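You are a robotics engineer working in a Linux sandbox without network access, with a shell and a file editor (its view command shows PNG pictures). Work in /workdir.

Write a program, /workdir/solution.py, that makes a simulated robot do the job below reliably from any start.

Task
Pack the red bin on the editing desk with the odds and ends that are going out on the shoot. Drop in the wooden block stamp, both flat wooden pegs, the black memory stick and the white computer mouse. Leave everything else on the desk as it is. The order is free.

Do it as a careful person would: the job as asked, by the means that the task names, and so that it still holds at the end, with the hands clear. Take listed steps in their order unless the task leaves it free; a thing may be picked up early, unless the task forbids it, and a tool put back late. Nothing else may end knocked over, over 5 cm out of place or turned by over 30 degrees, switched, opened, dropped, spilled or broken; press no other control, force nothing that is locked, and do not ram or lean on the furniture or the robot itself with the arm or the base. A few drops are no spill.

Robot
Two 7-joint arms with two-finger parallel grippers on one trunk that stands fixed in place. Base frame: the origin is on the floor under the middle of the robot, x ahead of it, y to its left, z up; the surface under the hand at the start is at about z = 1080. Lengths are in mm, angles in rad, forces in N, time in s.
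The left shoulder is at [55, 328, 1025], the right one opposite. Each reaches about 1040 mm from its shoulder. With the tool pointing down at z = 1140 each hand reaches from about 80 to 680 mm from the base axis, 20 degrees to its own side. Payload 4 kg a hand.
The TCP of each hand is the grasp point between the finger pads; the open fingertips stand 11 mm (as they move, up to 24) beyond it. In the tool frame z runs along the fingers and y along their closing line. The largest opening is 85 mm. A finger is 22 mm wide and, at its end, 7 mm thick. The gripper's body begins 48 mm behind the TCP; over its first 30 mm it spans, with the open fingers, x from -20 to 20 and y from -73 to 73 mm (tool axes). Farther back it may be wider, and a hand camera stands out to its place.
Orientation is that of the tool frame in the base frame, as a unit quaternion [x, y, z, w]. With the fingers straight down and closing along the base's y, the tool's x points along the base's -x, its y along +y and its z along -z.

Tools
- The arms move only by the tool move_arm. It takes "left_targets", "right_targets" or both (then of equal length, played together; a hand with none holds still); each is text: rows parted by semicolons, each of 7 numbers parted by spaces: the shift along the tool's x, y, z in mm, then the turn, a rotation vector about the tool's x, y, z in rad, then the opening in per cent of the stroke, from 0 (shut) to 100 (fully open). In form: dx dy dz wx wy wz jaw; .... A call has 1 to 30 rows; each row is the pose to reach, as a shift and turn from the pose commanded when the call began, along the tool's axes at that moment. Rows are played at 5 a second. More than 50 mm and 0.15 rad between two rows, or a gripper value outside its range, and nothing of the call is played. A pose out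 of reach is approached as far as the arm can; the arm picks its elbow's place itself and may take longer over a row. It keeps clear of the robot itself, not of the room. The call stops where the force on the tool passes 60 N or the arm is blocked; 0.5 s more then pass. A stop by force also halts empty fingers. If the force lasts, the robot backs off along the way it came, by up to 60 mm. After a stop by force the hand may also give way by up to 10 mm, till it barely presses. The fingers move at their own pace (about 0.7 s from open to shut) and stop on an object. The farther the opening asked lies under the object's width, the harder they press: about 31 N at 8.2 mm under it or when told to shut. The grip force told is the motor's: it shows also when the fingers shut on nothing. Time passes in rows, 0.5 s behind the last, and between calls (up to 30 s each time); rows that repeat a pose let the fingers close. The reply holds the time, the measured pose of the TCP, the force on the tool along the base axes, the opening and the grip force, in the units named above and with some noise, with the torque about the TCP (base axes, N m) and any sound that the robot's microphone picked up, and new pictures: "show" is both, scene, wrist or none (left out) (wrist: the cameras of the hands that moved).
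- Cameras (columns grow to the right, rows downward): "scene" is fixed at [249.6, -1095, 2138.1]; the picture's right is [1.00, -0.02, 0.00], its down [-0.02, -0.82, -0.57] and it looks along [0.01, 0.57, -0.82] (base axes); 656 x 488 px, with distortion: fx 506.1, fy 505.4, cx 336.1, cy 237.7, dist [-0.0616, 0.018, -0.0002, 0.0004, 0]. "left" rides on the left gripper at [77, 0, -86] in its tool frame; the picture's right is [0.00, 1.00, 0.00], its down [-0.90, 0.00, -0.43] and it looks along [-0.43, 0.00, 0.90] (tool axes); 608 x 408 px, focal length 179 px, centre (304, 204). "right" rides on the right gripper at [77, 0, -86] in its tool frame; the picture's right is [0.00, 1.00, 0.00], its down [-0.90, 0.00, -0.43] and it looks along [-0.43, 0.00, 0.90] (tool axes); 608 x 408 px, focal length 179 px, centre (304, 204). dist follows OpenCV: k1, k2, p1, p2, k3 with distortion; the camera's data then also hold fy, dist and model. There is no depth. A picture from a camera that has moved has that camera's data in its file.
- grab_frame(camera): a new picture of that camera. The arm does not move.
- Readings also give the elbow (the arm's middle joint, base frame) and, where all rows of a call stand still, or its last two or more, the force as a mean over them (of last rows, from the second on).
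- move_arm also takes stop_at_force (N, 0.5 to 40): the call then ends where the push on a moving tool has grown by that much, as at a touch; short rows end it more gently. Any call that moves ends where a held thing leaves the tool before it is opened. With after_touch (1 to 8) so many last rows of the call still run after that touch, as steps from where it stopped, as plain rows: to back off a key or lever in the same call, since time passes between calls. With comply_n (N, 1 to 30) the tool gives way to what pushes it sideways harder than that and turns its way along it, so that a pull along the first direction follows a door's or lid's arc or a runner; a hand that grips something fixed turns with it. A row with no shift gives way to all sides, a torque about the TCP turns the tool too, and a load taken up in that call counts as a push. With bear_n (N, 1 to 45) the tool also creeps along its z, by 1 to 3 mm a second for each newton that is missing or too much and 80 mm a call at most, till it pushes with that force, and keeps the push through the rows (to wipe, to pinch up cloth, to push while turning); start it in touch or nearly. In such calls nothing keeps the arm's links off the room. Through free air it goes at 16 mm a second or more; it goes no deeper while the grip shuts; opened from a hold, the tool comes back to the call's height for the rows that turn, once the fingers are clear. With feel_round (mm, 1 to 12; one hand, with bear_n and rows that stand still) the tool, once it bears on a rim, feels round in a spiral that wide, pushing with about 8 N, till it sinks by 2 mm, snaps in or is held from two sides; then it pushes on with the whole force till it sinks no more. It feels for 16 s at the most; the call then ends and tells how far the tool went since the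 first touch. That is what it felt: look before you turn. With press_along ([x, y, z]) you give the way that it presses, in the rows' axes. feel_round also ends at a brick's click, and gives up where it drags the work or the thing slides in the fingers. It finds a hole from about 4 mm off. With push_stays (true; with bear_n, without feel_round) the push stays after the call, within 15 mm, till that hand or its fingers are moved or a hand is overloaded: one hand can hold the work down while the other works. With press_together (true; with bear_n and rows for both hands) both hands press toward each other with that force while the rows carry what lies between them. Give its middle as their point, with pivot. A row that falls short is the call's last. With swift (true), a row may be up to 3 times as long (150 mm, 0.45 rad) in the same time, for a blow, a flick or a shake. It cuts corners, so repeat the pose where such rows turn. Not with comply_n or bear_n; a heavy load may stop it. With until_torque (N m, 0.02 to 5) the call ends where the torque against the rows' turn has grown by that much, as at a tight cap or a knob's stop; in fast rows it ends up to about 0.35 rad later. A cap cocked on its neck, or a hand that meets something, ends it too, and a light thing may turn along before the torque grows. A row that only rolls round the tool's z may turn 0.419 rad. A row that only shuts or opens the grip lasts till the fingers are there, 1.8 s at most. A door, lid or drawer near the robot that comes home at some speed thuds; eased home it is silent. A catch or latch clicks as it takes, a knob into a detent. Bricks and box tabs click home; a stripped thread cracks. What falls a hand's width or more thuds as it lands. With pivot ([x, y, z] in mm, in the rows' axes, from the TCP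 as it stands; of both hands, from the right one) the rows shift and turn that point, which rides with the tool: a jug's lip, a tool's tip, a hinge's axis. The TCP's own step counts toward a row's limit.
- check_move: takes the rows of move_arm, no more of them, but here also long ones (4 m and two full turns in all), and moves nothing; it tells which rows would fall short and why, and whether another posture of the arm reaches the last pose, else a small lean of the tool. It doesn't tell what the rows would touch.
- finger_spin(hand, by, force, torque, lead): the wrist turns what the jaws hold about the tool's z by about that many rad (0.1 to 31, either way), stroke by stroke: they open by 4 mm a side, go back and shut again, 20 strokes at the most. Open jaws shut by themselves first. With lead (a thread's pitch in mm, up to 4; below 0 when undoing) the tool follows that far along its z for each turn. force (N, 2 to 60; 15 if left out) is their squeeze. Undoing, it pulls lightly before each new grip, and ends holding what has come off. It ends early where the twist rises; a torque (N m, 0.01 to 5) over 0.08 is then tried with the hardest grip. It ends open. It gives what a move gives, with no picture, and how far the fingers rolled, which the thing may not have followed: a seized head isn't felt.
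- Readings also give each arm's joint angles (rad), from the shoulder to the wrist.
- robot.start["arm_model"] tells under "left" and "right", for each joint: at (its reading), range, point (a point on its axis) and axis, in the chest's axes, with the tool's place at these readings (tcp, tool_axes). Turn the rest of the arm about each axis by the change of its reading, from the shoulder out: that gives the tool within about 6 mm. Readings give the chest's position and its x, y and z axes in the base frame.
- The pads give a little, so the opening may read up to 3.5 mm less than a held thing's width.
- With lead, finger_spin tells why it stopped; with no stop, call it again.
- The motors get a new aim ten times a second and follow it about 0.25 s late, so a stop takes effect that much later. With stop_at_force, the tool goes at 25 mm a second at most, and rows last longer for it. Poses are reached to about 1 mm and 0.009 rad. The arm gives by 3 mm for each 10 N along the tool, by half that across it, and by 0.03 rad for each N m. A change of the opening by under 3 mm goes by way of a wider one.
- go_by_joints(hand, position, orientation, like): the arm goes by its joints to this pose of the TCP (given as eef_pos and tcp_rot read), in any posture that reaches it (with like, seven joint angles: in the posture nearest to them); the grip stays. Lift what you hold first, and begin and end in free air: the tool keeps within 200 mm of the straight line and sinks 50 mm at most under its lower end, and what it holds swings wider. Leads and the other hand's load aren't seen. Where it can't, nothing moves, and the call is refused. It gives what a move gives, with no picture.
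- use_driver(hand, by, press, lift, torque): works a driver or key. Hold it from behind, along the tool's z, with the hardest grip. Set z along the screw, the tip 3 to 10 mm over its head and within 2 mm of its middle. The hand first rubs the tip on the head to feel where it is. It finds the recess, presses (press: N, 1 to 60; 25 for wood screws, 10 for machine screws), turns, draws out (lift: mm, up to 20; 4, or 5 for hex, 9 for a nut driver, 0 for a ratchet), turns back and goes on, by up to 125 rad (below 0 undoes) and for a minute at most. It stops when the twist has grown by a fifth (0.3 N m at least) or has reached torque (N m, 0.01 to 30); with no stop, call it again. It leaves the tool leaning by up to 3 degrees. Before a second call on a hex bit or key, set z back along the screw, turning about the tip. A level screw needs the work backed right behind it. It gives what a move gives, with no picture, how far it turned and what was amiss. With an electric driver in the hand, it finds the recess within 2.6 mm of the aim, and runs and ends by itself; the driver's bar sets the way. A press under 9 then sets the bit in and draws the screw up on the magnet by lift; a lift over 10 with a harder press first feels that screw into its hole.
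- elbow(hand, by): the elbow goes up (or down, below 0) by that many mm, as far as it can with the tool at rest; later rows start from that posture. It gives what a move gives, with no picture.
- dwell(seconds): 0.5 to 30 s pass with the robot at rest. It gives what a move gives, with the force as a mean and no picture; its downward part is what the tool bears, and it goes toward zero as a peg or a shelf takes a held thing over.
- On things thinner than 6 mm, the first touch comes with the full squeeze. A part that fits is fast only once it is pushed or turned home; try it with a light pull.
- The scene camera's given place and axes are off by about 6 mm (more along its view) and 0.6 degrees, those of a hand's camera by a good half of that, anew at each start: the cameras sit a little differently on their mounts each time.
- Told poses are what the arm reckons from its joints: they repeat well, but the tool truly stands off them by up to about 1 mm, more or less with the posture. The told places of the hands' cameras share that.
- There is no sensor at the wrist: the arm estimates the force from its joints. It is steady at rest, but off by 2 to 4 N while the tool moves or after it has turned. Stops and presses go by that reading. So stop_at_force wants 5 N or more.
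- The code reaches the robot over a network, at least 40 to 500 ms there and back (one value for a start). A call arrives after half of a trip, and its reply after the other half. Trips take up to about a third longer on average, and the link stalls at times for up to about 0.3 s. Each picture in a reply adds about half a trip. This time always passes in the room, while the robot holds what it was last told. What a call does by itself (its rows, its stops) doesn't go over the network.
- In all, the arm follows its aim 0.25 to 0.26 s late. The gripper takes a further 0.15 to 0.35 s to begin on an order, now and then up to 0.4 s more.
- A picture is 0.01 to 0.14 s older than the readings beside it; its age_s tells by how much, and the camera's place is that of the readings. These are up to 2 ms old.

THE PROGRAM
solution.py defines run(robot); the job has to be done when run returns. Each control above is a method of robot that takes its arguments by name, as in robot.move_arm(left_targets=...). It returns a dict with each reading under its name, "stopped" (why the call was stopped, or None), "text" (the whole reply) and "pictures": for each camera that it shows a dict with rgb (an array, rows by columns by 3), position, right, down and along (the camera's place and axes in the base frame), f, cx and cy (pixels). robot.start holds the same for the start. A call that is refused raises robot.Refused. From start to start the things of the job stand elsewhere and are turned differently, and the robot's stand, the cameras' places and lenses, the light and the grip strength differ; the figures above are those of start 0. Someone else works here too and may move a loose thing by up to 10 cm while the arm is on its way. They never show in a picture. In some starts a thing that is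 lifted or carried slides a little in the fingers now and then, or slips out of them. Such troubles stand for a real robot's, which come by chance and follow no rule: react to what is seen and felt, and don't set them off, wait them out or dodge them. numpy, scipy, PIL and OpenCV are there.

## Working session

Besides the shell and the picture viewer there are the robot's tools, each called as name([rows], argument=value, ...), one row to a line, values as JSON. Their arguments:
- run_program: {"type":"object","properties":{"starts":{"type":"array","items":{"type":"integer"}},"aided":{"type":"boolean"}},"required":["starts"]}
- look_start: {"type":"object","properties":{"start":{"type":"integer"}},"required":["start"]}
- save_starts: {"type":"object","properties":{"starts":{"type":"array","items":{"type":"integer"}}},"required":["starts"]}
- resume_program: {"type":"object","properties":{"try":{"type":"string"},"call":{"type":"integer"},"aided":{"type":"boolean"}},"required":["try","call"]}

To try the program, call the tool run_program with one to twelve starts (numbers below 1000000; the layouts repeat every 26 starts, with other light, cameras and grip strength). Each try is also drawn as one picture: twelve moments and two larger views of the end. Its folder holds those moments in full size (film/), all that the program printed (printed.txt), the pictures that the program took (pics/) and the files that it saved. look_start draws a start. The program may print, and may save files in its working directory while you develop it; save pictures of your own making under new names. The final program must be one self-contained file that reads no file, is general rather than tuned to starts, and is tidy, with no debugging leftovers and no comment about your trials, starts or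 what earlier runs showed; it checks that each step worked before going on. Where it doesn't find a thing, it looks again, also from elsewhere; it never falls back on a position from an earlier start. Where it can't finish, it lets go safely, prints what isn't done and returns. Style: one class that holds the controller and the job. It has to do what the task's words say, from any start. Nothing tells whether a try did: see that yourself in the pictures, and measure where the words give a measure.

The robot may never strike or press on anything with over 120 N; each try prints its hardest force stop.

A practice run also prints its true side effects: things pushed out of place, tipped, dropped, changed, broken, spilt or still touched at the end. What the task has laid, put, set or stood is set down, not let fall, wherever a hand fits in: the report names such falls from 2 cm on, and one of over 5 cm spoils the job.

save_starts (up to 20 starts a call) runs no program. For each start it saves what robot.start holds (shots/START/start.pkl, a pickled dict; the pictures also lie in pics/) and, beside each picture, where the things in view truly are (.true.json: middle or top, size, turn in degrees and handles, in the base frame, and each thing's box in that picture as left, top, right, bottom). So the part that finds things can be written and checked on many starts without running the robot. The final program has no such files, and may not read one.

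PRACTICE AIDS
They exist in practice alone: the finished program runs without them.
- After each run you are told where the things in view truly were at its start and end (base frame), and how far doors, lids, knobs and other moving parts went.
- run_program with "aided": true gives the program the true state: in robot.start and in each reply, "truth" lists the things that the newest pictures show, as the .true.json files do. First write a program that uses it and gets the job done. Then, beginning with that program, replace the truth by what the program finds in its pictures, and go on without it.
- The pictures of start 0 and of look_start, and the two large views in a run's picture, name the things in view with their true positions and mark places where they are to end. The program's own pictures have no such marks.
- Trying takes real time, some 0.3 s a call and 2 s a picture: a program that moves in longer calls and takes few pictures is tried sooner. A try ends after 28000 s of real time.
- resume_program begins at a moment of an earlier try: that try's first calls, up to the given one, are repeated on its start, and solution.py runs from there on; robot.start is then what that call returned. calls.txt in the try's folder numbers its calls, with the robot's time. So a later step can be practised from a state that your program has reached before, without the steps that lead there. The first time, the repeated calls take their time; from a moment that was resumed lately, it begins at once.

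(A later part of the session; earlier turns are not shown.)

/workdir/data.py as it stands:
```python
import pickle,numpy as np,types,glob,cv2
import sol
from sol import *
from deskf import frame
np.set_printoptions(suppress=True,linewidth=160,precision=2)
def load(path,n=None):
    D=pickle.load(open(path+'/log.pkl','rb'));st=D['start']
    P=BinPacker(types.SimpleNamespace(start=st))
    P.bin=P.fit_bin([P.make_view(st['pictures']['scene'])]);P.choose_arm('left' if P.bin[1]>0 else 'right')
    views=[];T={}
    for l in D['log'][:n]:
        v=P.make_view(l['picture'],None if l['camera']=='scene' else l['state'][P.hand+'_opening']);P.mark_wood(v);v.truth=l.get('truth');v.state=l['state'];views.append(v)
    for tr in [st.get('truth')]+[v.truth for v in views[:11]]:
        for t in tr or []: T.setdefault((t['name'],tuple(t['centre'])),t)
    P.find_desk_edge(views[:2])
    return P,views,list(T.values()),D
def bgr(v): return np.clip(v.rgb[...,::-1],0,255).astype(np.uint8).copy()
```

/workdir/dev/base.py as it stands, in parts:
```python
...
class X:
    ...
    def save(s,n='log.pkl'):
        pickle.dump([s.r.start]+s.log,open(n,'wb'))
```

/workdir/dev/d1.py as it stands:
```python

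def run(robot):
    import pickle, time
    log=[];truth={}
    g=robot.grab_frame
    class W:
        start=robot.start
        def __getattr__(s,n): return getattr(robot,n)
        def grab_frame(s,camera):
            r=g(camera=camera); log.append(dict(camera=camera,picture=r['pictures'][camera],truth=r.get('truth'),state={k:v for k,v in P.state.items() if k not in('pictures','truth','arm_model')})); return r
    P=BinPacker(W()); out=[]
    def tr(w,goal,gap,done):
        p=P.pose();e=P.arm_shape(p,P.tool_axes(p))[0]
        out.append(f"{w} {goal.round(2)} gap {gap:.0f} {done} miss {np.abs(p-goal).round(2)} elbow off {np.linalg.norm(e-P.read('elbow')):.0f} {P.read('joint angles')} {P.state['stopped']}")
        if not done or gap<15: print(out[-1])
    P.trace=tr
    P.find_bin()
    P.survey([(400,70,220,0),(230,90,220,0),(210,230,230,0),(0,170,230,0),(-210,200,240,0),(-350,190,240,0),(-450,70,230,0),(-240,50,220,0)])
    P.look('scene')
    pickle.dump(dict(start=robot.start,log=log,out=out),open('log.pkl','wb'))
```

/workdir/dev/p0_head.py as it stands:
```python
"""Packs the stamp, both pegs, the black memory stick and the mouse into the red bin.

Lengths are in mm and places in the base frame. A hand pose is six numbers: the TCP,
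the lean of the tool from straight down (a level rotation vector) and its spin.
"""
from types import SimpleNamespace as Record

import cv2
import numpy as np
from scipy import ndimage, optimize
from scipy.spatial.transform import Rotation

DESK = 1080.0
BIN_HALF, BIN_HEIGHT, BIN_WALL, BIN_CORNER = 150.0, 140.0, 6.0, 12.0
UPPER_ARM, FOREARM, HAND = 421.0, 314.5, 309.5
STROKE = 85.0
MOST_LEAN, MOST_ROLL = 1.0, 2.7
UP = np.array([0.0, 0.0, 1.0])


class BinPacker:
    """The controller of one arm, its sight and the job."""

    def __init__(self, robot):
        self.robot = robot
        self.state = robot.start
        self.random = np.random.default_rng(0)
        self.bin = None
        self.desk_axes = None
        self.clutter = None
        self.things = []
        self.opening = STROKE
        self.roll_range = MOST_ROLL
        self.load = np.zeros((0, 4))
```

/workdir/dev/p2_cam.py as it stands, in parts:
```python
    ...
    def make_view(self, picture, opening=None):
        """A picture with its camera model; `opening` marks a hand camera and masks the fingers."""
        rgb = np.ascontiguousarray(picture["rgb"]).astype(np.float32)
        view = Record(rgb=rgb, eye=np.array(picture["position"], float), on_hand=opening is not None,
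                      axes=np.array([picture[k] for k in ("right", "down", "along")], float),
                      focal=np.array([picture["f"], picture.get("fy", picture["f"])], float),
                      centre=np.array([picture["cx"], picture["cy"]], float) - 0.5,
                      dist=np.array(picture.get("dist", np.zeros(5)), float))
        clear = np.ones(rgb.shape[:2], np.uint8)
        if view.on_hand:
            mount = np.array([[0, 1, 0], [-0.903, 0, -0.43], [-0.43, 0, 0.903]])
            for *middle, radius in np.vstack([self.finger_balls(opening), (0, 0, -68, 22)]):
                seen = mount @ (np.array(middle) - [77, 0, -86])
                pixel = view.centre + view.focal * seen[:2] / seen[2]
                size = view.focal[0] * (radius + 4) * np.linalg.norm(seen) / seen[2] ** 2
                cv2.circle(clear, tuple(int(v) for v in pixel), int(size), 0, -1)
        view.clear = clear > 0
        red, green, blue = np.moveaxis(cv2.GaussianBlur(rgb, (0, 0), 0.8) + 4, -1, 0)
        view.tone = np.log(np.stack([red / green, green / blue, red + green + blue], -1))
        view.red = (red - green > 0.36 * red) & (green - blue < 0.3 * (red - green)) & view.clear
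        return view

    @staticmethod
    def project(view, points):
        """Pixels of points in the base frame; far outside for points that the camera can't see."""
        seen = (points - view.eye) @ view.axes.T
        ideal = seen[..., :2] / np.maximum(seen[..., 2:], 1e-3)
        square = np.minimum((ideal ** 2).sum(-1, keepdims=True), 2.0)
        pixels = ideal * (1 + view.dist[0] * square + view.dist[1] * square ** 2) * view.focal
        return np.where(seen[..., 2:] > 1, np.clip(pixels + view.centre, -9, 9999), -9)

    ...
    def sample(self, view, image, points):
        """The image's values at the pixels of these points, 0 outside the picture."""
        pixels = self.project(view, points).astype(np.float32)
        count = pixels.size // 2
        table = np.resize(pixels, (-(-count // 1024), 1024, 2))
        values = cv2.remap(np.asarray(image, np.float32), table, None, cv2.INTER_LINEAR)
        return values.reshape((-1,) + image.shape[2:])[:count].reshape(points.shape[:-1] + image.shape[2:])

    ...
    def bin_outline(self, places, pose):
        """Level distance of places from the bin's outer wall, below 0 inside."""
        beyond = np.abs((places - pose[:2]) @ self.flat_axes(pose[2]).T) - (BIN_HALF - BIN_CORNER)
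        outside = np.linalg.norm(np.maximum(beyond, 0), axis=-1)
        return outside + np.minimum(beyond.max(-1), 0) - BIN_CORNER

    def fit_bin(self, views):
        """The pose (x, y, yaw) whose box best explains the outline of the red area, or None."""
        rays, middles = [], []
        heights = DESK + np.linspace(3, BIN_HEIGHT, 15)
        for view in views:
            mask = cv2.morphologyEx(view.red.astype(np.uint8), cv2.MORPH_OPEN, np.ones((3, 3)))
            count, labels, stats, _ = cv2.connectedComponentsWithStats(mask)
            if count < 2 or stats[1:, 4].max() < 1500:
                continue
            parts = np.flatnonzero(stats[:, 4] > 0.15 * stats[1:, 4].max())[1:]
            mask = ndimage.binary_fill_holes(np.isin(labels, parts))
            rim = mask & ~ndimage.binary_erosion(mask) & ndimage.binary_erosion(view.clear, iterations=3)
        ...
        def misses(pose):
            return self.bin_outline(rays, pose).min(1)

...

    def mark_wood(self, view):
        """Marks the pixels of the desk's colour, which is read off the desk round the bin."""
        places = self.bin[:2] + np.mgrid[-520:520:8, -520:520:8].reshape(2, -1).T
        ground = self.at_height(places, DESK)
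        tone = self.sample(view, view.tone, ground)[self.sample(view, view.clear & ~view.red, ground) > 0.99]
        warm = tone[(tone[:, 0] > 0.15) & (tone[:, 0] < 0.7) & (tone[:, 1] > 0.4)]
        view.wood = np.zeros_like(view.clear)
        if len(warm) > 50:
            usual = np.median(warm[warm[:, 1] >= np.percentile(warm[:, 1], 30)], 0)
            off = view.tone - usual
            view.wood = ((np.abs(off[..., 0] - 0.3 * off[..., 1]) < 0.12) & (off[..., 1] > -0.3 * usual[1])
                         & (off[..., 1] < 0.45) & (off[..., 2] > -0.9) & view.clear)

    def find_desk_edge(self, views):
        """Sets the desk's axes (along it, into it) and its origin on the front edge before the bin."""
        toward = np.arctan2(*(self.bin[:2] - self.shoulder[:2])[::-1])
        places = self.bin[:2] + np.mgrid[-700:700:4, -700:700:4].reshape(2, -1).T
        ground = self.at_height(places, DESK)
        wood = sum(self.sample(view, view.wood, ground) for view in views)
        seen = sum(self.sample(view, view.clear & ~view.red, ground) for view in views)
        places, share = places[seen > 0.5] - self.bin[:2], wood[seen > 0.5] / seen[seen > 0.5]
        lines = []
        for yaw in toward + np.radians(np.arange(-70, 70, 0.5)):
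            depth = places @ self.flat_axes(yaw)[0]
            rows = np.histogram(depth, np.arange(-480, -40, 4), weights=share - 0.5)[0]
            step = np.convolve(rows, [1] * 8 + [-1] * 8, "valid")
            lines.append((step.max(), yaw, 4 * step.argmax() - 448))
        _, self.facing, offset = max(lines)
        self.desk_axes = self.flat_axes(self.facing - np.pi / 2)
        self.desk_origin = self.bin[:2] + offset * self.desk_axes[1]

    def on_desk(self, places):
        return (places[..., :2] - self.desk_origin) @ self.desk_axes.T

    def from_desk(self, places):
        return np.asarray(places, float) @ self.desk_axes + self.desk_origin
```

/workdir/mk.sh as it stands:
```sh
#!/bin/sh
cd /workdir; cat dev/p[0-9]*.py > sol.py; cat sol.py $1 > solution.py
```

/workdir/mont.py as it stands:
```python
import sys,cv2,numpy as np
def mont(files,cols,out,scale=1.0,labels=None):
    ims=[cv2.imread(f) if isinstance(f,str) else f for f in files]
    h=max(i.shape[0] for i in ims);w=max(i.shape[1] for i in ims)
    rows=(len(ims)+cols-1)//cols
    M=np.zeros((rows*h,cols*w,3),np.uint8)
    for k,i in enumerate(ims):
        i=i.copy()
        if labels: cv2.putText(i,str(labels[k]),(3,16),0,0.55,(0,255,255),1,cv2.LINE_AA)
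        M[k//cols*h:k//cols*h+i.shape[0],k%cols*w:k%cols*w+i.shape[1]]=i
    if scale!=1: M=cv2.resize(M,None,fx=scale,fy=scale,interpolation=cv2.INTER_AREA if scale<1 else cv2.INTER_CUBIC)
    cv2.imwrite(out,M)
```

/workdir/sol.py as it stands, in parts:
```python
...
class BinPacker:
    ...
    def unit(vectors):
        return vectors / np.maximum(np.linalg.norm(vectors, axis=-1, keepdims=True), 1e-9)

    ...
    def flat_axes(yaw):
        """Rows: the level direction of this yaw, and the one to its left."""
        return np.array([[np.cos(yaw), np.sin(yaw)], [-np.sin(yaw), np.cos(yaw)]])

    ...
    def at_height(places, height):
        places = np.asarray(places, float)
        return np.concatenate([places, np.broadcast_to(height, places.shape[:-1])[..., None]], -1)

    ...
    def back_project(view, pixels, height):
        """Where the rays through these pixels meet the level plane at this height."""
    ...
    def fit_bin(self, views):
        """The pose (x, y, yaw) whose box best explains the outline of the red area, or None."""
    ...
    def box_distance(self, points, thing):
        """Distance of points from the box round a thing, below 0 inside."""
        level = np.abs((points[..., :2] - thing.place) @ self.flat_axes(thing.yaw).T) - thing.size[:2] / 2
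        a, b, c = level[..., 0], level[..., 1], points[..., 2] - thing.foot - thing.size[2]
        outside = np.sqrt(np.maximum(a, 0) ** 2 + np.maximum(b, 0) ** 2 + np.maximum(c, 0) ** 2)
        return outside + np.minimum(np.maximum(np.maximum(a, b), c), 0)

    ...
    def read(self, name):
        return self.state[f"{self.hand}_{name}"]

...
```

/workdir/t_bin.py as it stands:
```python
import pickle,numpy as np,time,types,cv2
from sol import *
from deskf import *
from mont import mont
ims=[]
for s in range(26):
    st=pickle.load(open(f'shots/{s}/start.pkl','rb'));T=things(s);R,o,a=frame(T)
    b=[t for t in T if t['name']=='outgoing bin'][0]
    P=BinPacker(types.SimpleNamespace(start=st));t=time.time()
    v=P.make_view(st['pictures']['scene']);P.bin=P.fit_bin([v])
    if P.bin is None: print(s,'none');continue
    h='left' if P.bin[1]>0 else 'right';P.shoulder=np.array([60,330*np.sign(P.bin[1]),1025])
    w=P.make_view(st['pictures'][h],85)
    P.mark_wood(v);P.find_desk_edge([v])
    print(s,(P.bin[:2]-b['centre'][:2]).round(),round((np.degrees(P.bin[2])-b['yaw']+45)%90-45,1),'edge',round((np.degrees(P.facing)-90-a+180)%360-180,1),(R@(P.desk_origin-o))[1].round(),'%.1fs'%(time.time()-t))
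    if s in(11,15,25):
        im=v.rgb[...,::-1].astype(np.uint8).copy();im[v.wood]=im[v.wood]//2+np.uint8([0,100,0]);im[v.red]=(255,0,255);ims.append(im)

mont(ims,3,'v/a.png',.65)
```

View /workdir/v/a.png

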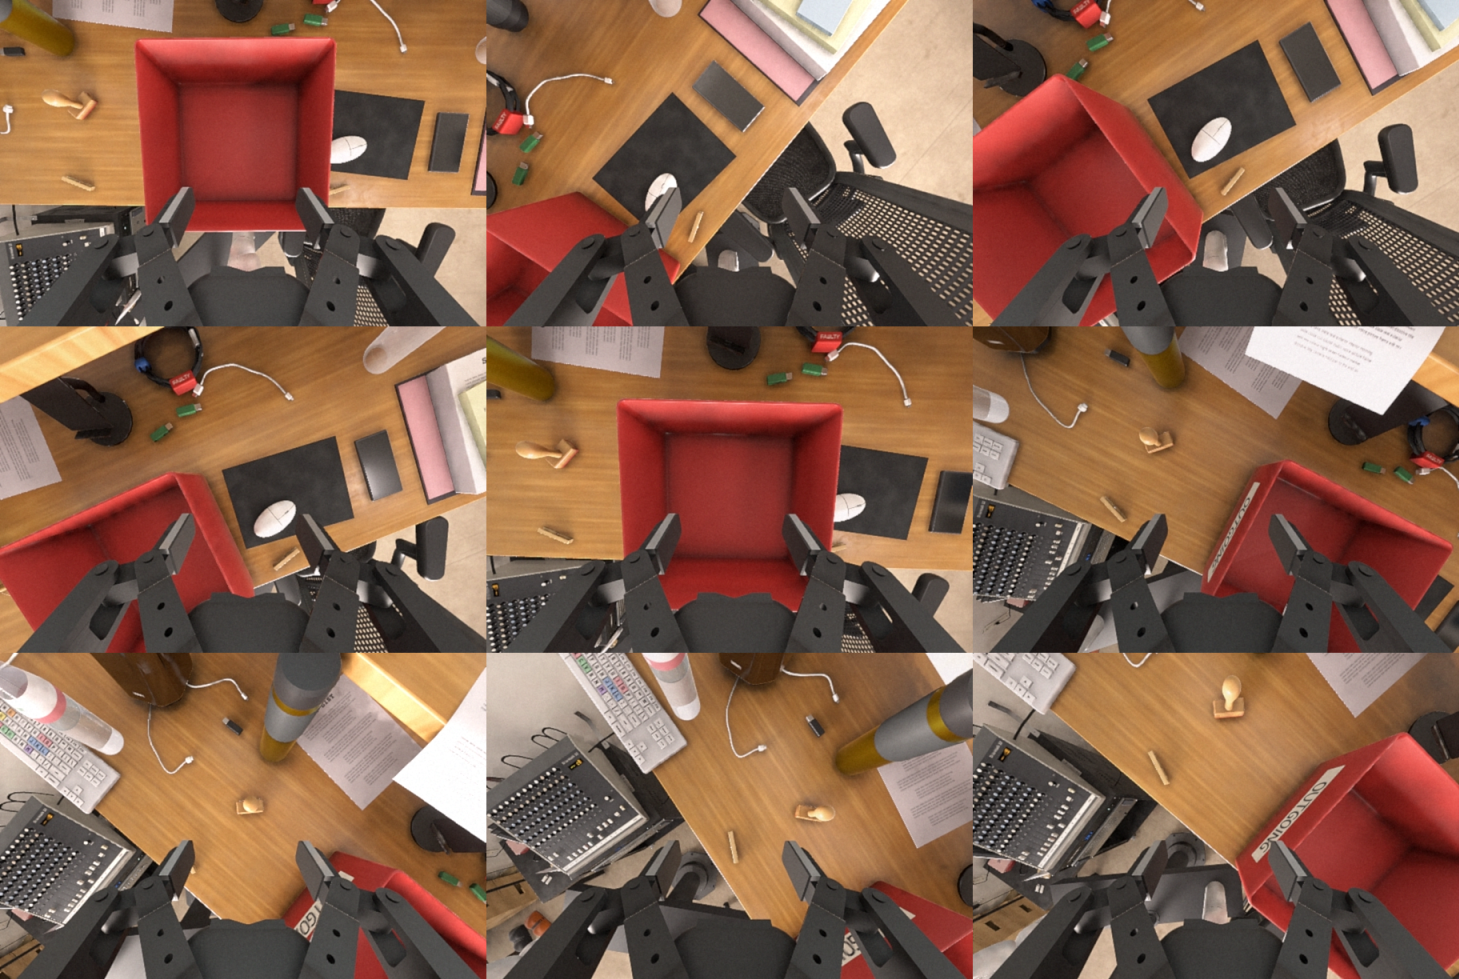

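```bash
cd /workdir; cat > t_cal.py <<'E'
from data import *
import copy,time
def outline(view):
    mask = cv2.morphologyEx(view.red.astype(np.uint8), cv2.MORPH_OPEN, np.ones((3, 3)))
    count, labels, stats, _ = cv2.connectedComponentsWithStats(mask)
    if count < 2 or stats[1:, 4].max() < 4000: return np.zeros((0,2))
    parts = np.flatnonzero(stats[:, 4] > 0.15 * stats[1:, 4].max())[1:]
    mask = ndimage.binary_fill_holes(np.isin(labels, parts))
    rim = mask & ~ndimage.binary_erosion(mask) & ndimage.binary_erosion(view.clear, iterations=3)
    return np.argwhere(rim)[::3, ::-1]
H=DESK+np.linspace(0,140,29)
def res(P,W,px,x,shape):
    out=[]
    for v,p in zip(W,px):
        w=copy.copy(v);w.eye=v.eye+x[3:6]@v.axes;w.axes=Rotation.from_rotvec(x[6:9]/300).as_matrix()@v.axes
        pl=P.back_project(w,p[:,None],DESK+shape[3]+np.linspace(0,shape[4]-shape[3],29))
        half=np.linspace(shape[0],shape[1],29)[:,None]
        b=np.abs((pl-x[:2])@P.flat_axes(x[2]/200).T)-(half-shape[2])
        out.append((np.linalg.norm(np.maximum(b,0),axis=-1)+np.minimum(b.max(-1),0)-shape[2]).min(1))
    return np.concatenate(out)
S=[]
for p in ['007_start13','007_start24','008_start39','008_start38','008_start47','008_start28']:
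    P,V,T,D=load('runs/'+p);W=[v for v in V if v.on_hand]
    b=[t for t in T if t['name']=='outgoing bin'][-1];q=P.fit_bin(W)
    S.append((P,W,[outline(v) for v in W],np.r_[q[:2],q[2]*200,np.zeros(6)],b))
def show(shape):
  X=[]
  for P,W,px,x0,b in S:
    x=x0
    for sc in (4,1):
        r=optimize.least_squares(lambda x:np.r_[res(P,W,px,x,shape),x[3:]*[.5,.5,.5,1,1,1]],x,loss='cauchy',f_scale=sc);x=r.x
    print((x[:2]-b['centre'][:2]).round(1),x[3:].round(1),np.median(np.abs(r.fun)).round(2));X.append(x)
  return X
shape=np.array([150,150,12,2,140.]);X=show(shape)
def allres(y):
    return np.concatenate([np.r_[res(P,W,px,y[5+9*i:14+9*i],y[:5]),y[8+9*i:14+9*i]*.5,3*(y[5+9*i:7+9*i]-b['centre'][:2])] for i,(P,W,px,x0,b) in enumerate(S)])
r=optimize.least_squares(allres,np.r_[shape,np.concatenate(X)],loss='cauchy',f_scale=1,max_nfev=12);print(r.x[:5]);show(r.x[:5])
E
time python3 t_cal.py
```

```text
[-1.1 -0.8] [  1.2   1.9 -10.5  -0.8   0.9   2.6] 0.7
[6.9 4.1] [ -2.3 -12.5  -4.7   2.3   0.4   1.6] 0.57
[6.6 4.3] [-3.9 -8.5 -6.4  1.1  1.9  1.1] 0.59
[ 6.1 -5.7] [  4.9 -10.7   7.9   0.5   0.1  -0.6] 0.65
[ 4.8 -7. ] [-4.1 -8.7 -1.2 -0.1 -2.2  2.3] 0.74
[8. 4.] [-0.4 -8.4 -2.8  1.5 -0.7  3.1] 0.58
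[146.45 148.86   7.52  -3.49 132.36]
[1.3 0.2] [-0.  -1.5 -2.  -0.2 -0.2  1.4] 0.54
[0.9 0.2] [ 0.2 -5.   5.4  0.9  0.4  0.9] 0.42
[ 2.1 -0.9] [-0.3 -2.1  3.5  0.3  2.2 -0.4] 0.4
[-0.6 -1.7] [ 4.5 -3.1 18.  -0.2 -0.  -1.2] 0.56
[-1.5 -2.9] [-1.6 -0.8  8.6 -1.1 -1.6  1.3] 0.52
[ 1.  -0.4] [ 2.7 -0.6  7.4  0.8  0.   3.1] 0.39
real	0m32.257s
user	0m33.976s
sys	0m0.939s
```

```bash
cd /workdir; python3 - <<'E'
s=open('dev/p2_cam.py').read()
s=s.replace('''        clear = np.ones(rgb.shape[:2], np.uint8)
        if view.on_hand:
''','''        clear = np.ones(rgb.shape[:2], np.uint8)
        if view.on_hand:
            view = self.remounted(view, self.mount_error)
''')
s=s.replace('''    @staticmethod
    def project(view''','''    @staticmethod
    def remounted(view, error):
        """The view with its camera shifted (mm) and turned (mrad) in its own axes."""
        turn = Rotation.from_rotvec(error[3:] / 1000).as_matrix()
        return Record(**{**vars(view), "eye": view.eye + error[:3] @ view.axes, "axes": turn @ view.axes})

    @staticmethod
    def project(view''')
s+='''    def desk_grid(self, low, high, step):
        """The places of a grid in the desk's axes: its rows go into the desk, its columns along it."""
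        along, deep = np.meshgrid(np.arange(low[0], high[0], step), np.arange(low[1], high[1], step))
        return self.from_desk(np.stack([along, deep], -1))

    def calibrate(self, views):
        """Finds how the hand camera truly sits, from marks on the desk that several views share."""
        step, low = 1.5, np.array([-700, 10])
        ground = self.at_height(self.desk_grid(low, (750, 520), step), DESK)
        maps, pairs = [], []
        for view in views:
            light = self.sample(view, view.tone[..., 2], ground)
            usable = self.sample(view, view.clear & ~view.red, ground) > 0.99
            usable &= np.linalg.norm(ground[..., :2] - view.eye[:2], axis=-1) < 1.3 * (view.eye[2] - DESK)
            detail = 128 + 120 * np.tanh(4 * (light - cv2.GaussianBlur(light, (0, 0), 5)))
            maps.append((view, detail.astype(np.uint8), cv2.erode(usable.astype(np.uint8), np.ones((21, 21)))))
        for (one, first, usable), (other, second, also) in itertools.combinations(maps, 2):
            marks = cv2.goodFeaturesToTrack(first, 120, 0.01, 10, mask=usable & also, blockSize=9)
            if marks is None:
                continue
            moved = cv2.calcOpticalFlowPyrLK(first, second, marks, None, winSize=(21, 21), maxLevel=1)[0]
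            back = cv2.calcOpticalFlowPyrLK(second, first, moved, None, winSize=(21, 21), maxLevel=1)[0]
            good = (np.linalg.norm(back - marks, axis=-1) < 0.3) & (np.linalg.norm(moved - marks, axis=-1) < 10)
            ends = [self.at_height(self.from_desk(low + step * cells[good]), DESK) for cells in (marks, moved)]
            pairs.append((one, self.project(one, ends[0]), other, self.project(other, ends[1])))

        def misses(error):
            parts = []
            for one, here, other, there in pairs:
                one, other = self.remounted(one, error), self.remounted(other, error)
                place = self.back_project(one, here, DESK)
                miss = place - self.back_project(other, there, DESK)
                parallax = self.unit((one.eye[:2] - place) / (one.eye[2] - DESK)
                                     - (other.eye[:2] - place) / (other.eye[2] - DESK))
                parts += [0.6 * (miss * parallax).sum(-1), (miss * parallax[:, ::-1] * [1, -1]).sum(-1)]
            return np.concatenate(parts + [np.zeros(1)])

        error = np.zeros(6)
        for scale in (3.0, 1.0, 0.4):
            error = optimize.minimize(
                lambda e: np.log1p((misses(e) / scale) ** 2).sum() + 2 * ((e / [3, 3, 3, 6, 6, 6]) ** 2).sum(),
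                error, method="BFGS", options=dict(gtol=0.05, maxiter=25)).x
        self.mount_error = self.mount_error + error
        self.dbg = misses(error), misses(0 * error)
        return [self.remounted(view, error) for view in views]

'''
open('dev/p2_cam.py','w').write(s)
s=open('dev/p0_head.py').read()
s=s.replace("from types import","import itertools\nfrom types import").replace("        self.bin = None\n","        self.mount_error = np.zeros(6)\n        self.bin = None\n")
open('dev/p0_head.py','w').write(s)
E
./mk.sh dev/d1.py; python3 - <<'E'
s=open('t_cal.py').read()
s=s[:s.index("S=[]")]+'''
S=[]
for p in ['007_start13','007_start24','008_start39','008_start38','008_start47','008_start28']:
    P,V,T,D=load('runs/'+p);W0=[v for v in V if v.on_hand];t=time.time();W=P.calibrate(W0);t=time.time()-t
    m=P.mount_error.copy();a,b0=P.dbg;P.mount_error*=0;P.calibrate(W0[::2])
    b=[t for t in T if t['name']=='outgoing bin'][-1];q=P.fit_bin(W)
    print(p,m.round(1),'half:',P.mount_error.round(1),len(a)//2,np.median(abs(b0)).round(2),np.median(abs(a)).round(2),'bin',(q[:2]-b['centre'][:2]).round(1),round(t,1))
    S.append((P,W,[outline(v) for v in W],np.r_[q[:2],q[2]*200,np.zeros(6)],b))
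def allres(y):
    return np.concatenate([res(P,W,px,np.r_[y[5+3*i:8+3*i],np.zeros(6)],y[:5]) for i,(P,W,px,x0,b) in enumerate(S)])
r=optimize.least_squares(allres,np.r_[150,150,12,2,140.,np.concatenate([s[3][:3] for s in S])],loss='cauchy',f_scale=1.5,max_nfev=20);print(r.x[:5],np.median(abs(r.fun)))
print([(r.x[5+3*i:7+3*i]-s[4]['centre'][:2]).round(1) for i,s in enumerate(S)])
'''
open('t_cal.py','w').write(s)
E
time python3 t_cal.py
```

```text
007_start13 [ 0.6 -0.1 -6.5 -2.2  1.   6. ] half: [-0.5  1.3 -8.  -4.2 -0.4  5.5] 563 1.87 0.6 bin [-2.2  0.5] 2.2
007_start24 [ 0.6 -2.8 -0.3  1.2  1.9  4.1] half: [ 1.  -3.4 -1.2  2.4  2.   3.4] 670 0.91 0.5 bin [-3.  -0.2] 1.6
008_start39 [-0.2  0.5 -0.1 -2.5  6.1 -1.8] half: [-3.4  0.5 -0.8 -3.3  3.1 -1.1] 801 1.31 0.68 bin [-3.1 -2.5] 1.6
008_start38 [ 2.  -2.3 13.  -2.3 -2.9 -1.1] half: [ 1.5 -2.2 13.2 -0.2 -2.5  0.7] 475 2.94 0.5 bin [-0.4  2.4] 1.5
008_start47 [-2.8 -0.5  3.2 -4.7 -5.4  7.1] half: [-2.7 -1.5  2.3 -3.7 -5.2  7.4] 939 1.78 0.57 bin [-3.3 -2.2] 1.8
008_start28 [ 2.1 -0.4  1.9  1.2 -0.1 10.5] half: [ 0.6  2.3  2.5 -0.9 -0.8 12.7] 638 2.41 0.63 bin [ 0.8 -1.6] 1.4
[146.39 149.14   8.19   1.54 137.15] 0.5766254498552623
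[array([ 0.3, -0.3]), array([ 0.2, -0.4]), array([ 0.4, -2.3]), array([ 0.2, -0.2]), array([-0.3, -2.4]), array([1.6, 0.4])]
real	0m33.376s
user	0m30.797s
sys	0m1.646s
```

```bash
cd /workdir; python3 - <<'E'
s=open('dev/p2_cam.py').read()
s=s.replace("heights = DESK + np.linspace(3, BIN_HEIGHT, 15)","heights = DESK + np.linspace(2, BIN_HEIGHT - 2.5, 18)")
s=s.replace("return self.bin_outline(rays, pose).min(1)","return (self.bin_outline(rays, pose) + np.linspace(BIN_TAPER, 0.8, len(heights))).min(1)")
s=s.replace("        self.dbg = misses(error), misses(0 * error)\n","")
open('dev/p2_cam.py','w').write(s)
s=open('dev/p0_head.py').read()
s=s.replace("BIN_HALF, BIN_HEIGHT, BIN_WALL, BIN_CORNER = 150.0, 140.0, 6.0, 12.0","BIN_HALF, BIN_HEIGHT, BIN_WALL, BIN_CORNER, BIN_TAPER = 150.0, 140.0, 7.0, 8.0, 3.5")
open('dev/p0_head.py','w').write(s)
E
./mk.sh dev/d1.py
cat >> data.py <<'E'
def cal(path):
    import os
    P,V,T,D=load(path);f=path+'/mount.npy'
    W=[v for v in V if v.on_hand]
    if os.path.exists(f): P.mount_error=np.load(f)
    else: P.calibrate(W[:9]);np.save(f,P.mount_error)
    W=[P.remounted(v,P.mount_error) for v in W];P.bin=P.fit_bin(W[:9]);S=[v for v in V if not v.on_hand]
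    P.find_desk_edge(W[:9])
    return P,W,S,T
SETS=['runs/'+p for p in ['007_start13','007_start24','008_start39','008_start38','008_start47','008_start28']]
def job(P,T): return [t for t in T if t['name'] in('archive stamp','wooden peg','computer mouse') or (t['name']=='memory stick' and P.on_desk(np.array(t['centre']))[0]<0)]
E
python3 - <<'E'
from data import *
from mont import mont
ims=[]
for p in SETS[1:]:
    P,W,S,T=cal(p);row=[]
    for t in sorted(job(P,T),key=lambda t:t['name']):
        c=np.array(t['centre']);G=P.at_height(P.desk_grid(P.on_desk(c)-65,P.on_desk(c)+64.9,.8),DESK+8)[::-1]
        vs=[v for v in W if P.sample(v,v.clear&~v.red,G[50:110:5,50:110:5]).min()>.9];vs.sort(key=lambda v:np.linalg.norm(v.eye-c))
        for v in ([vs[0],vs[len(vs)//2],vs[-1]] if 'stamp' in t['name'] else vs[:1]):
            row.append(P.sample(v,v.rgb,G)[...,::-1].astype(np.uint8))
    ims+=(row+[row[0]*0]*7)[:7]
mont(ims,7,'v/a.png',1.1)
E
```

```text
(no output)
```

View /workdir/v/a.png

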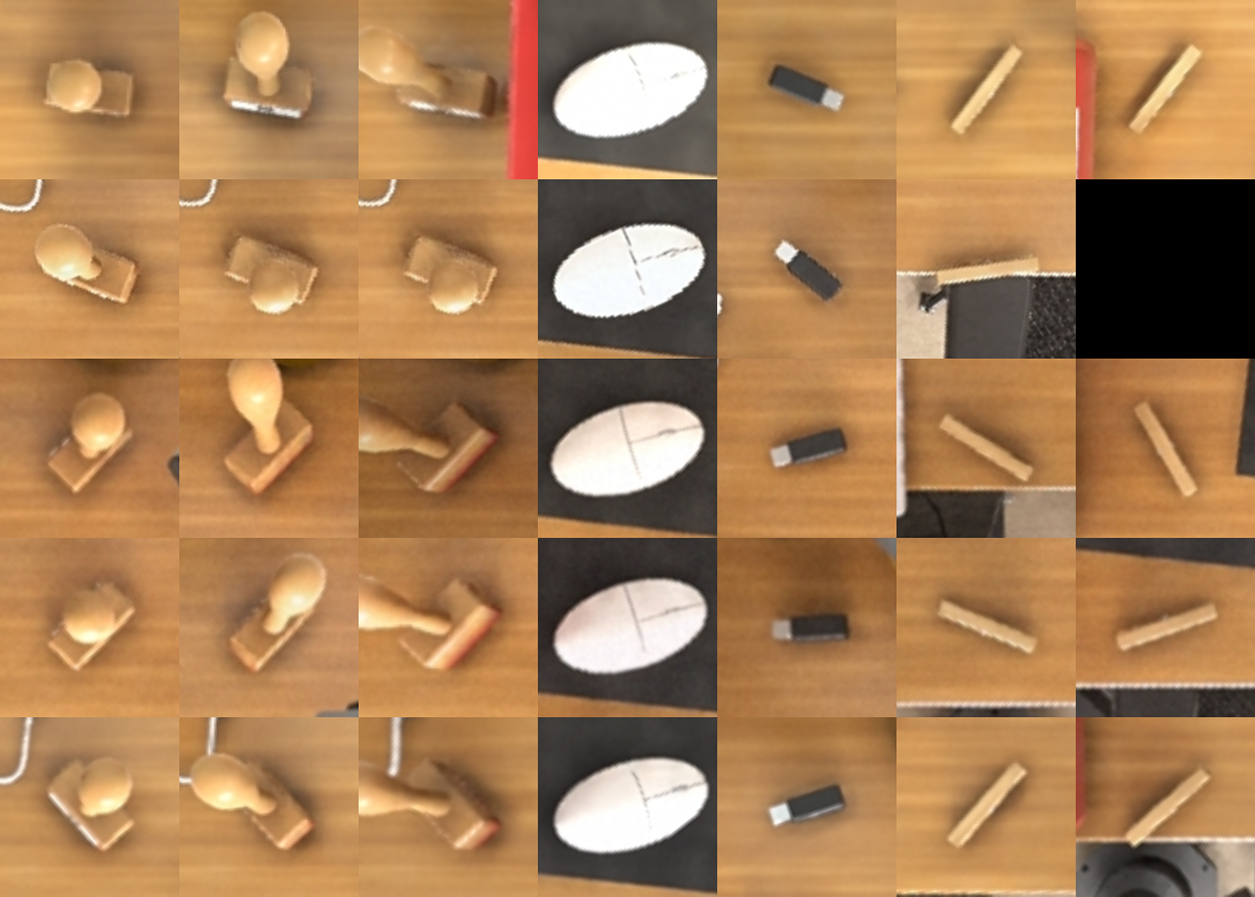

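```bash
cd /workdir; python3 - <<'E'
s=open('dev/p2_cam.py').read()
a=s.index("    def mark_wood");b=s.index("    def find_desk_edge")
s=s[:a]+'''    def mark_colours(self, view):
        """Adds colour maps that are relative to the desk's wood, as this view shows it round the bin."""
        ground = self.at_height(self.bin[:2] + np.mgrid[-520:520:8, -520:520:8].reshape(2, -1).T, DESK)
        tone = self.sample(view, view.tone, ground)[self.sample(view, view.clear & ~view.red, ground) > 0.99]
        warm = tone[(tone[:, 0] > 0.12) & (tone[:, 0] < 0.7) & (tone[:, 1] > 0.35)]
        if len(warm) > 150:
            self.wood_tone = np.median(warm[warm[:, 1] >= np.percentile(warm[:, 1], 30)], 0)
        usual = self.wood_tone
        off = view.tone - usual
        view.wood = ((np.abs(off[..., 0] - 0.3 * off[..., 1]) < 0.12) & (off[..., 1] > -0.3 * usual[1])
                     & (off[..., 1] < 0.45) & (off[..., 2] > -0.9) & view.clear)
        wood = np.exp([usual[0], 0, -usual[1]])
        wood *= np.exp(usual[2]) / wood.sum()
        red, green, blue = np.moveaxis(cv2.GaussianBlur(view.rgb, (0, 0), 0.6) + 4, -1, 0)
        warmth = (red - blue) / (wood[0] - wood[2])
        faded = np.clip((0.52 - warmth * wood[0] / red) / 0.2, 0, 1)
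        view.maps = dict(pale=np.maximum(np.log(green / wood[1]) - 0.9 * faded, -1.0), cool=-warmth,
                         white=np.minimum(blue / wood[0], 1.0))
        view.fits = dict(pale=(faded < 0.5) & (off[..., 0] < 0.2) & (off[..., 1] < 0.25),
                         cool=(off[..., 2] < -0.45) & (warmth < 0.3) & (view.tone[..., 0] > -0.16),
                         white=(blue > 0.55 * wood[0]) & (faded > 0.5))

'''+s[b:]
open('dev/p2_cam.py','w').write(s)
s=open('dev/p0_head.py').read()
s=s.replace("UP = np","""SHELF_DEPTH = 470.0
UP = np""").replace("        self.bin = None\n","        self.wood_tone = np.array([0.35, 0.7, 6.0])\n        self.bin = None\n")
s=s.replace("\n\nclass BinPacker","""
# size: length, width, height; outline: the shape that is matched in pictures, at `level` over the
# desk and `deep` above and below that, on the colour map `colour` with a step of about `contrast`.
KINDS = {
    "stamp": Record(count=1, size=(62, 32, 78), outline="ball", level=62, deep=15, colour="pale", contrast=0.12),
    "peg": Record(count=2, size=(74, 10, 13), outline="box", level=7, deep=5, colour="pale", contrast=0.15),
    "stick": Record(count=1, size=(55, 18, 9), outline="box", level=5, deep=4, colour="cool", contrast=0.3),
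    "mouse": Record(count=1, size=(111, 60, 26), outline="oval", level=13, deep=4, colour="white", contrast=0.25),
}


class BinPacker""")
open('dev/p0_head.py','w').write(s)
E
sed -i 's/mark_wood/mark_colours/' dev/*.py data.py t_bin.py
cat > dev/p3_find.py <<'E'
    # ------------------------------------------------------------------ the things

    @staticmethod
    def outline_of(kind):
        """Points round a kind's outline, and their outward normals."""
        half = np.array(kind.size[:2]) / 2
        if kind.outline == "box":
            sides = [(x * half[0], y * half[1], 0, y) for x in np.linspace(-0.85, 0.85, 7) for y in (-1, 1)]
            ends = [(x * half[0], y * half[1], x, 0) for x in (-1, 1) for y in (-0.3, 0, 0.3)]
            return np.hsplit(np.array(sides + ends), 2)
        angles = np.arange(24) * np.pi / 12
        ring = np.stack([np.cos(angles), np.sin(angles)], -1)
        half = half if kind.outline == "oval" else np.full(2, kind.deep)
        normals = ring / half
        return ring * half, normals / np.linalg.norm(normals, axis=-1, keepdims=True)

    def match(self, view, kind, poses, level):
        """How well (up to 1) the view shows the kind at poses (x, y, yaw); nan where it is hidden."""
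        points, normals = (part[:, 0] + 1j * part[:, 1] for part in self.outline_of(kind))
        middle, turn = poses[:, :1] + 1j * poses[:, 1:2], np.exp(1j * poses[:, 2:])
        slope = (middle - complex(*view.eye[:2])) / (view.eye[2] - DESK - level)
        normals = normals * turn
        if kind.outline == "ball":
            bulge = np.sqrt(1 + np.abs(slope) ** 2) - 1
            along = slope / np.maximum(np.abs(slope), 1e-6)
            inner = outer = middle + points * turn + along * bulge * (points * turn * along.conj()).real
        else:
            inner = middle + points * turn + kind.deep * slope * (kind.outline == "box")
            outer = middle + points * turn + normals * kind.deep * np.abs((normals * slope.conj()).real)
        gap = np.clip(1.7 * np.linalg.norm(self.at_height(poses[:, :2], DESK) - view.eye, axis=-1, keepdims=True)
                      / view.focal[0], 2.5, 4.5)
        probes = np.stack([inner - gap * normals, outer + gap * normals])
        layers = np.dstack([view.maps[kind.colour], view.clear, view.red, view.fits[kind.colour]])
        inside, outside = self.sample(view, layers, self.at_height(np.stack([probes.real, probes.imag], -1),
                                                                   DESK + level))
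        shown = (inside[..., 1] > 0.99) & (outside[..., 1] > 0.99) & (inside[..., 2] < 0.5)
        steps = np.tanh((inside[..., 0] - outside[..., 0]) / kind.contrast)
        count = np.maximum(shown.sum(-1), 1)
        coloured = np.minimum((inside[..., 3] * shown).sum(-1) / count / 0.55, 1)
        score = coloured * (steps * shown).sum(-1) / (0.7 * count + 0.3 * shown.shape[-1])
        return np.where(shown.mean(-1) > 0.55, score, np.nan)

    def joint_match(self, views, kind, poses, level):
        """The mean of the better matches among the views that show these poses."""
        scores = np.array([self.match(view, kind, poses, level) for view in views])
        ranked = -np.sort(-np.nan_to_num(scores, nan=-9), axis=0)[:3]
        weights = (ranked > -9) * np.array([[1.0], [1.0], [0.5]])[:len(ranked)]
        return (ranked * weights).sum(0) / (weights.sum(0) + 0.1 * (len(views) > 1) + 1e-6)

    def seeds(self, view, kind, level, middle, radius):
        """The poses near `middle` that look most like the kind in one view."""
        step = 6.0 if kind.outline == "oval" else 3.0
        centre = self.on_desk(np.asarray(middle))
        low, high = np.maximum(centre - radius, [-900, -12]), np.minimum(centre + radius, [900, SHELF_DEPTH])
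        if np.any(high - low < 4 * step):
            return []
        ground = self.at_height(self.desk_grid(low, high, step), DESK + level)
        colour, fits, clear = np.moveaxis(self.sample(
            view, np.dstack([view.maps[kind.colour], view.fits[kind.colour], view.clear]), ground), -1, 0)
        core, around = (cv2.GaussianBlur(colour, (0, 0), share * kind.size[1] / step) for share in (0.15, 0.9))
        near = np.linalg.norm(ground[..., :2] - view.eye[:2], axis=-1) < 1.8 * (view.eye[2] - DESK)
        likely = near & (core - around > 0.3 * kind.contrast) & (fits > 0.5) & (clear > 0.5)
        places = ground[likely & (self.bin_outline(ground[..., :2], self.bin) > 0)][:, :2]
        if not len(places):
            return []
        yaws = np.arange(0, np.pi, np.pi / 24) if kind.outline != "ball" else np.zeros(1)
        poses = np.column_stack([np.repeat(places, len(yaws), 0), np.tile(yaws, len(places))])
        scores = np.nan_to_num(self.match(view, kind, poses, level))
        found = []
        while len(found) < 4 and scores.max() > 0.35:
            found.append(poses[scores.argmax()])
            scores[np.linalg.norm(poses[:, :2] - found[-1][:2], axis=-1) < 25] = 0
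        return found

    def detect(self, views, name, middle=None, radius=600, level=None):
        """The things of this kind that the views show on the desk, the likeliest first."""
        kind = KINDS[name]
        level = level or kind.level
        found = []
        for view in views:
            for pose in self.seeds(view, kind, level, view.eye[:2] if middle is None else middle, radius):
                if any(np.linalg.norm(pose[:2] - thing.place) < 8 and thing.score > 0.6 for thing in found):
                    continue
                showing = [other for other in views if np.isfinite(self.match(other, kind, pose[None], level)[0])]
                for spread in (3.0, 1.5, 0.7, 0.35):
                    tries = pose + spread * np.mgrid[-1:2, -1:2, -1:2].reshape(3, -1).T * [1, 1, 0.025]
                    scores = self.joint_match(showing + [view] * (len(views) > 1 and not showing), kind, tries, level)
                    pose = tries[scores.argmax()]
                found.append(Record(name=name, place=pose[:2], yaw=pose[2], level=level, score=scores.max(),
                                    size=np.array(kind.size, float), foot=DESK))
        found.sort(key=lambda thing: -thing.score)
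        return [thing for rank, thing in enumerate(found)
                if all(self.box_distance(np.array([*thing.place, DESK]), other) > 6 for other in found[:rank])]

E
./mk.sh dev/d1.py; cat > t_det.py <<'E'
from data import *
import time,sys
NM={'stamp':'archive stamp','peg':'wooden peg','stick':'memory stick','mouse':'computer mouse'}
for p in (sys.argv[1:] or SETS):
    P,W,S,T=cal(p);W=W[:9];line=p[5:]
    for n in KINDS:
        t=time.time();F=P.detect(W,n);t=time.time()-t
        tr=[x for x in job(P,T) if x['name']==NM[n]];line+=f' | {n} {t:.1f}s'
        for f in F[:KINDS[n].count+1]:
            x=min(tr,key=lambda x:np.linalg.norm(f.place-x['centre'][:2]));d=np.linalg.norm(f.place-x['centre'][:2])
            line+=f" {f.score:.2f}"+(f"({d:.1f},{(np.degrees(f.yaw)-x['yaw']+90)%180-90:.0f})" if d<15 else f"X{P.on_desk(f.place).round()}")
    print(line)
E
python3 t_det.py
```

```text
007_start13 | stamp 1.5s 0.85X[809.  66.] 0.80X[-784.  344.] | peg 7.4s 0.95X[-187.    2.] 0.93X[-858.   27.] 0.91(2.9,1) | stick 2.3s 0.88(5.2,1) 0.70X[-565.  314.] | mouse 1.9s 0.96(1.7,1) 0.54X[-633.  145.]
007_start24 | stamp 1.4s 0.90(1.5,60) 0.74X[-884.   34.] | peg 7.4s 0.97X[-875.  358.] 0.95(0.2,-1) 0.94(0.3,-2) | stick 2.2s 0.94(2.1,-0) 0.77X[-583.  308.] | mouse 2.3s 0.95(1.6,1) 0.63X[728. 418.]
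008_start39 | stamp 1.5s 0.76X[-832.   33.] 0.73X[-750.  288.] | peg 6.3s 1.00(3.9,-2) 0.94X[-867.  262.] 0.89X[815.  77.] | stick 2.2s 0.94(6.7,-1) 0.66X[-515.  318.] | mouse 1.9s 0.96(3.3,-1) 0.56X[-894.  234.]
008_start38 | stamp 1.4s 0.93(2.6,89) 0.76X[141.  -0.] | peg 6.6s 0.96(1.4,-0) 0.94X[-864.   29.] 0.94X[760.  79.] | stick 2.0s 0.92(3.7,4) 0.59X[286. 130.] | mouse 1.6s 0.95(1.8,1) 0.62X[737.  95.]
008_start47 | stamp 1.5s 0.85(6.0,-85) 0.77X[-208.    3.] | peg 7.1s 0.95(1.3,-2) 0.88X[737. 218.] 0.82(0.6,-3) | stick 2.7s 0.85(8.0,4) 0.62X[301.  -7.] | mouse 1.8s 0.91(2.1,1) 0.61X[-752.  142.]
008_start28 | stamp 1.3s 0.79(4.8,-87) 0.78X[-877.   31.] | peg 6.3s 1.00(1.6,-1) 0.94(1.8,-1) 0.87X[-864.   24.] | stick 2.1s 0.94(4.9,2) 0.64X[-591.  291.] | mouse 2.1s 0.95(0.7,1) 0.65X[749. 399.]
```

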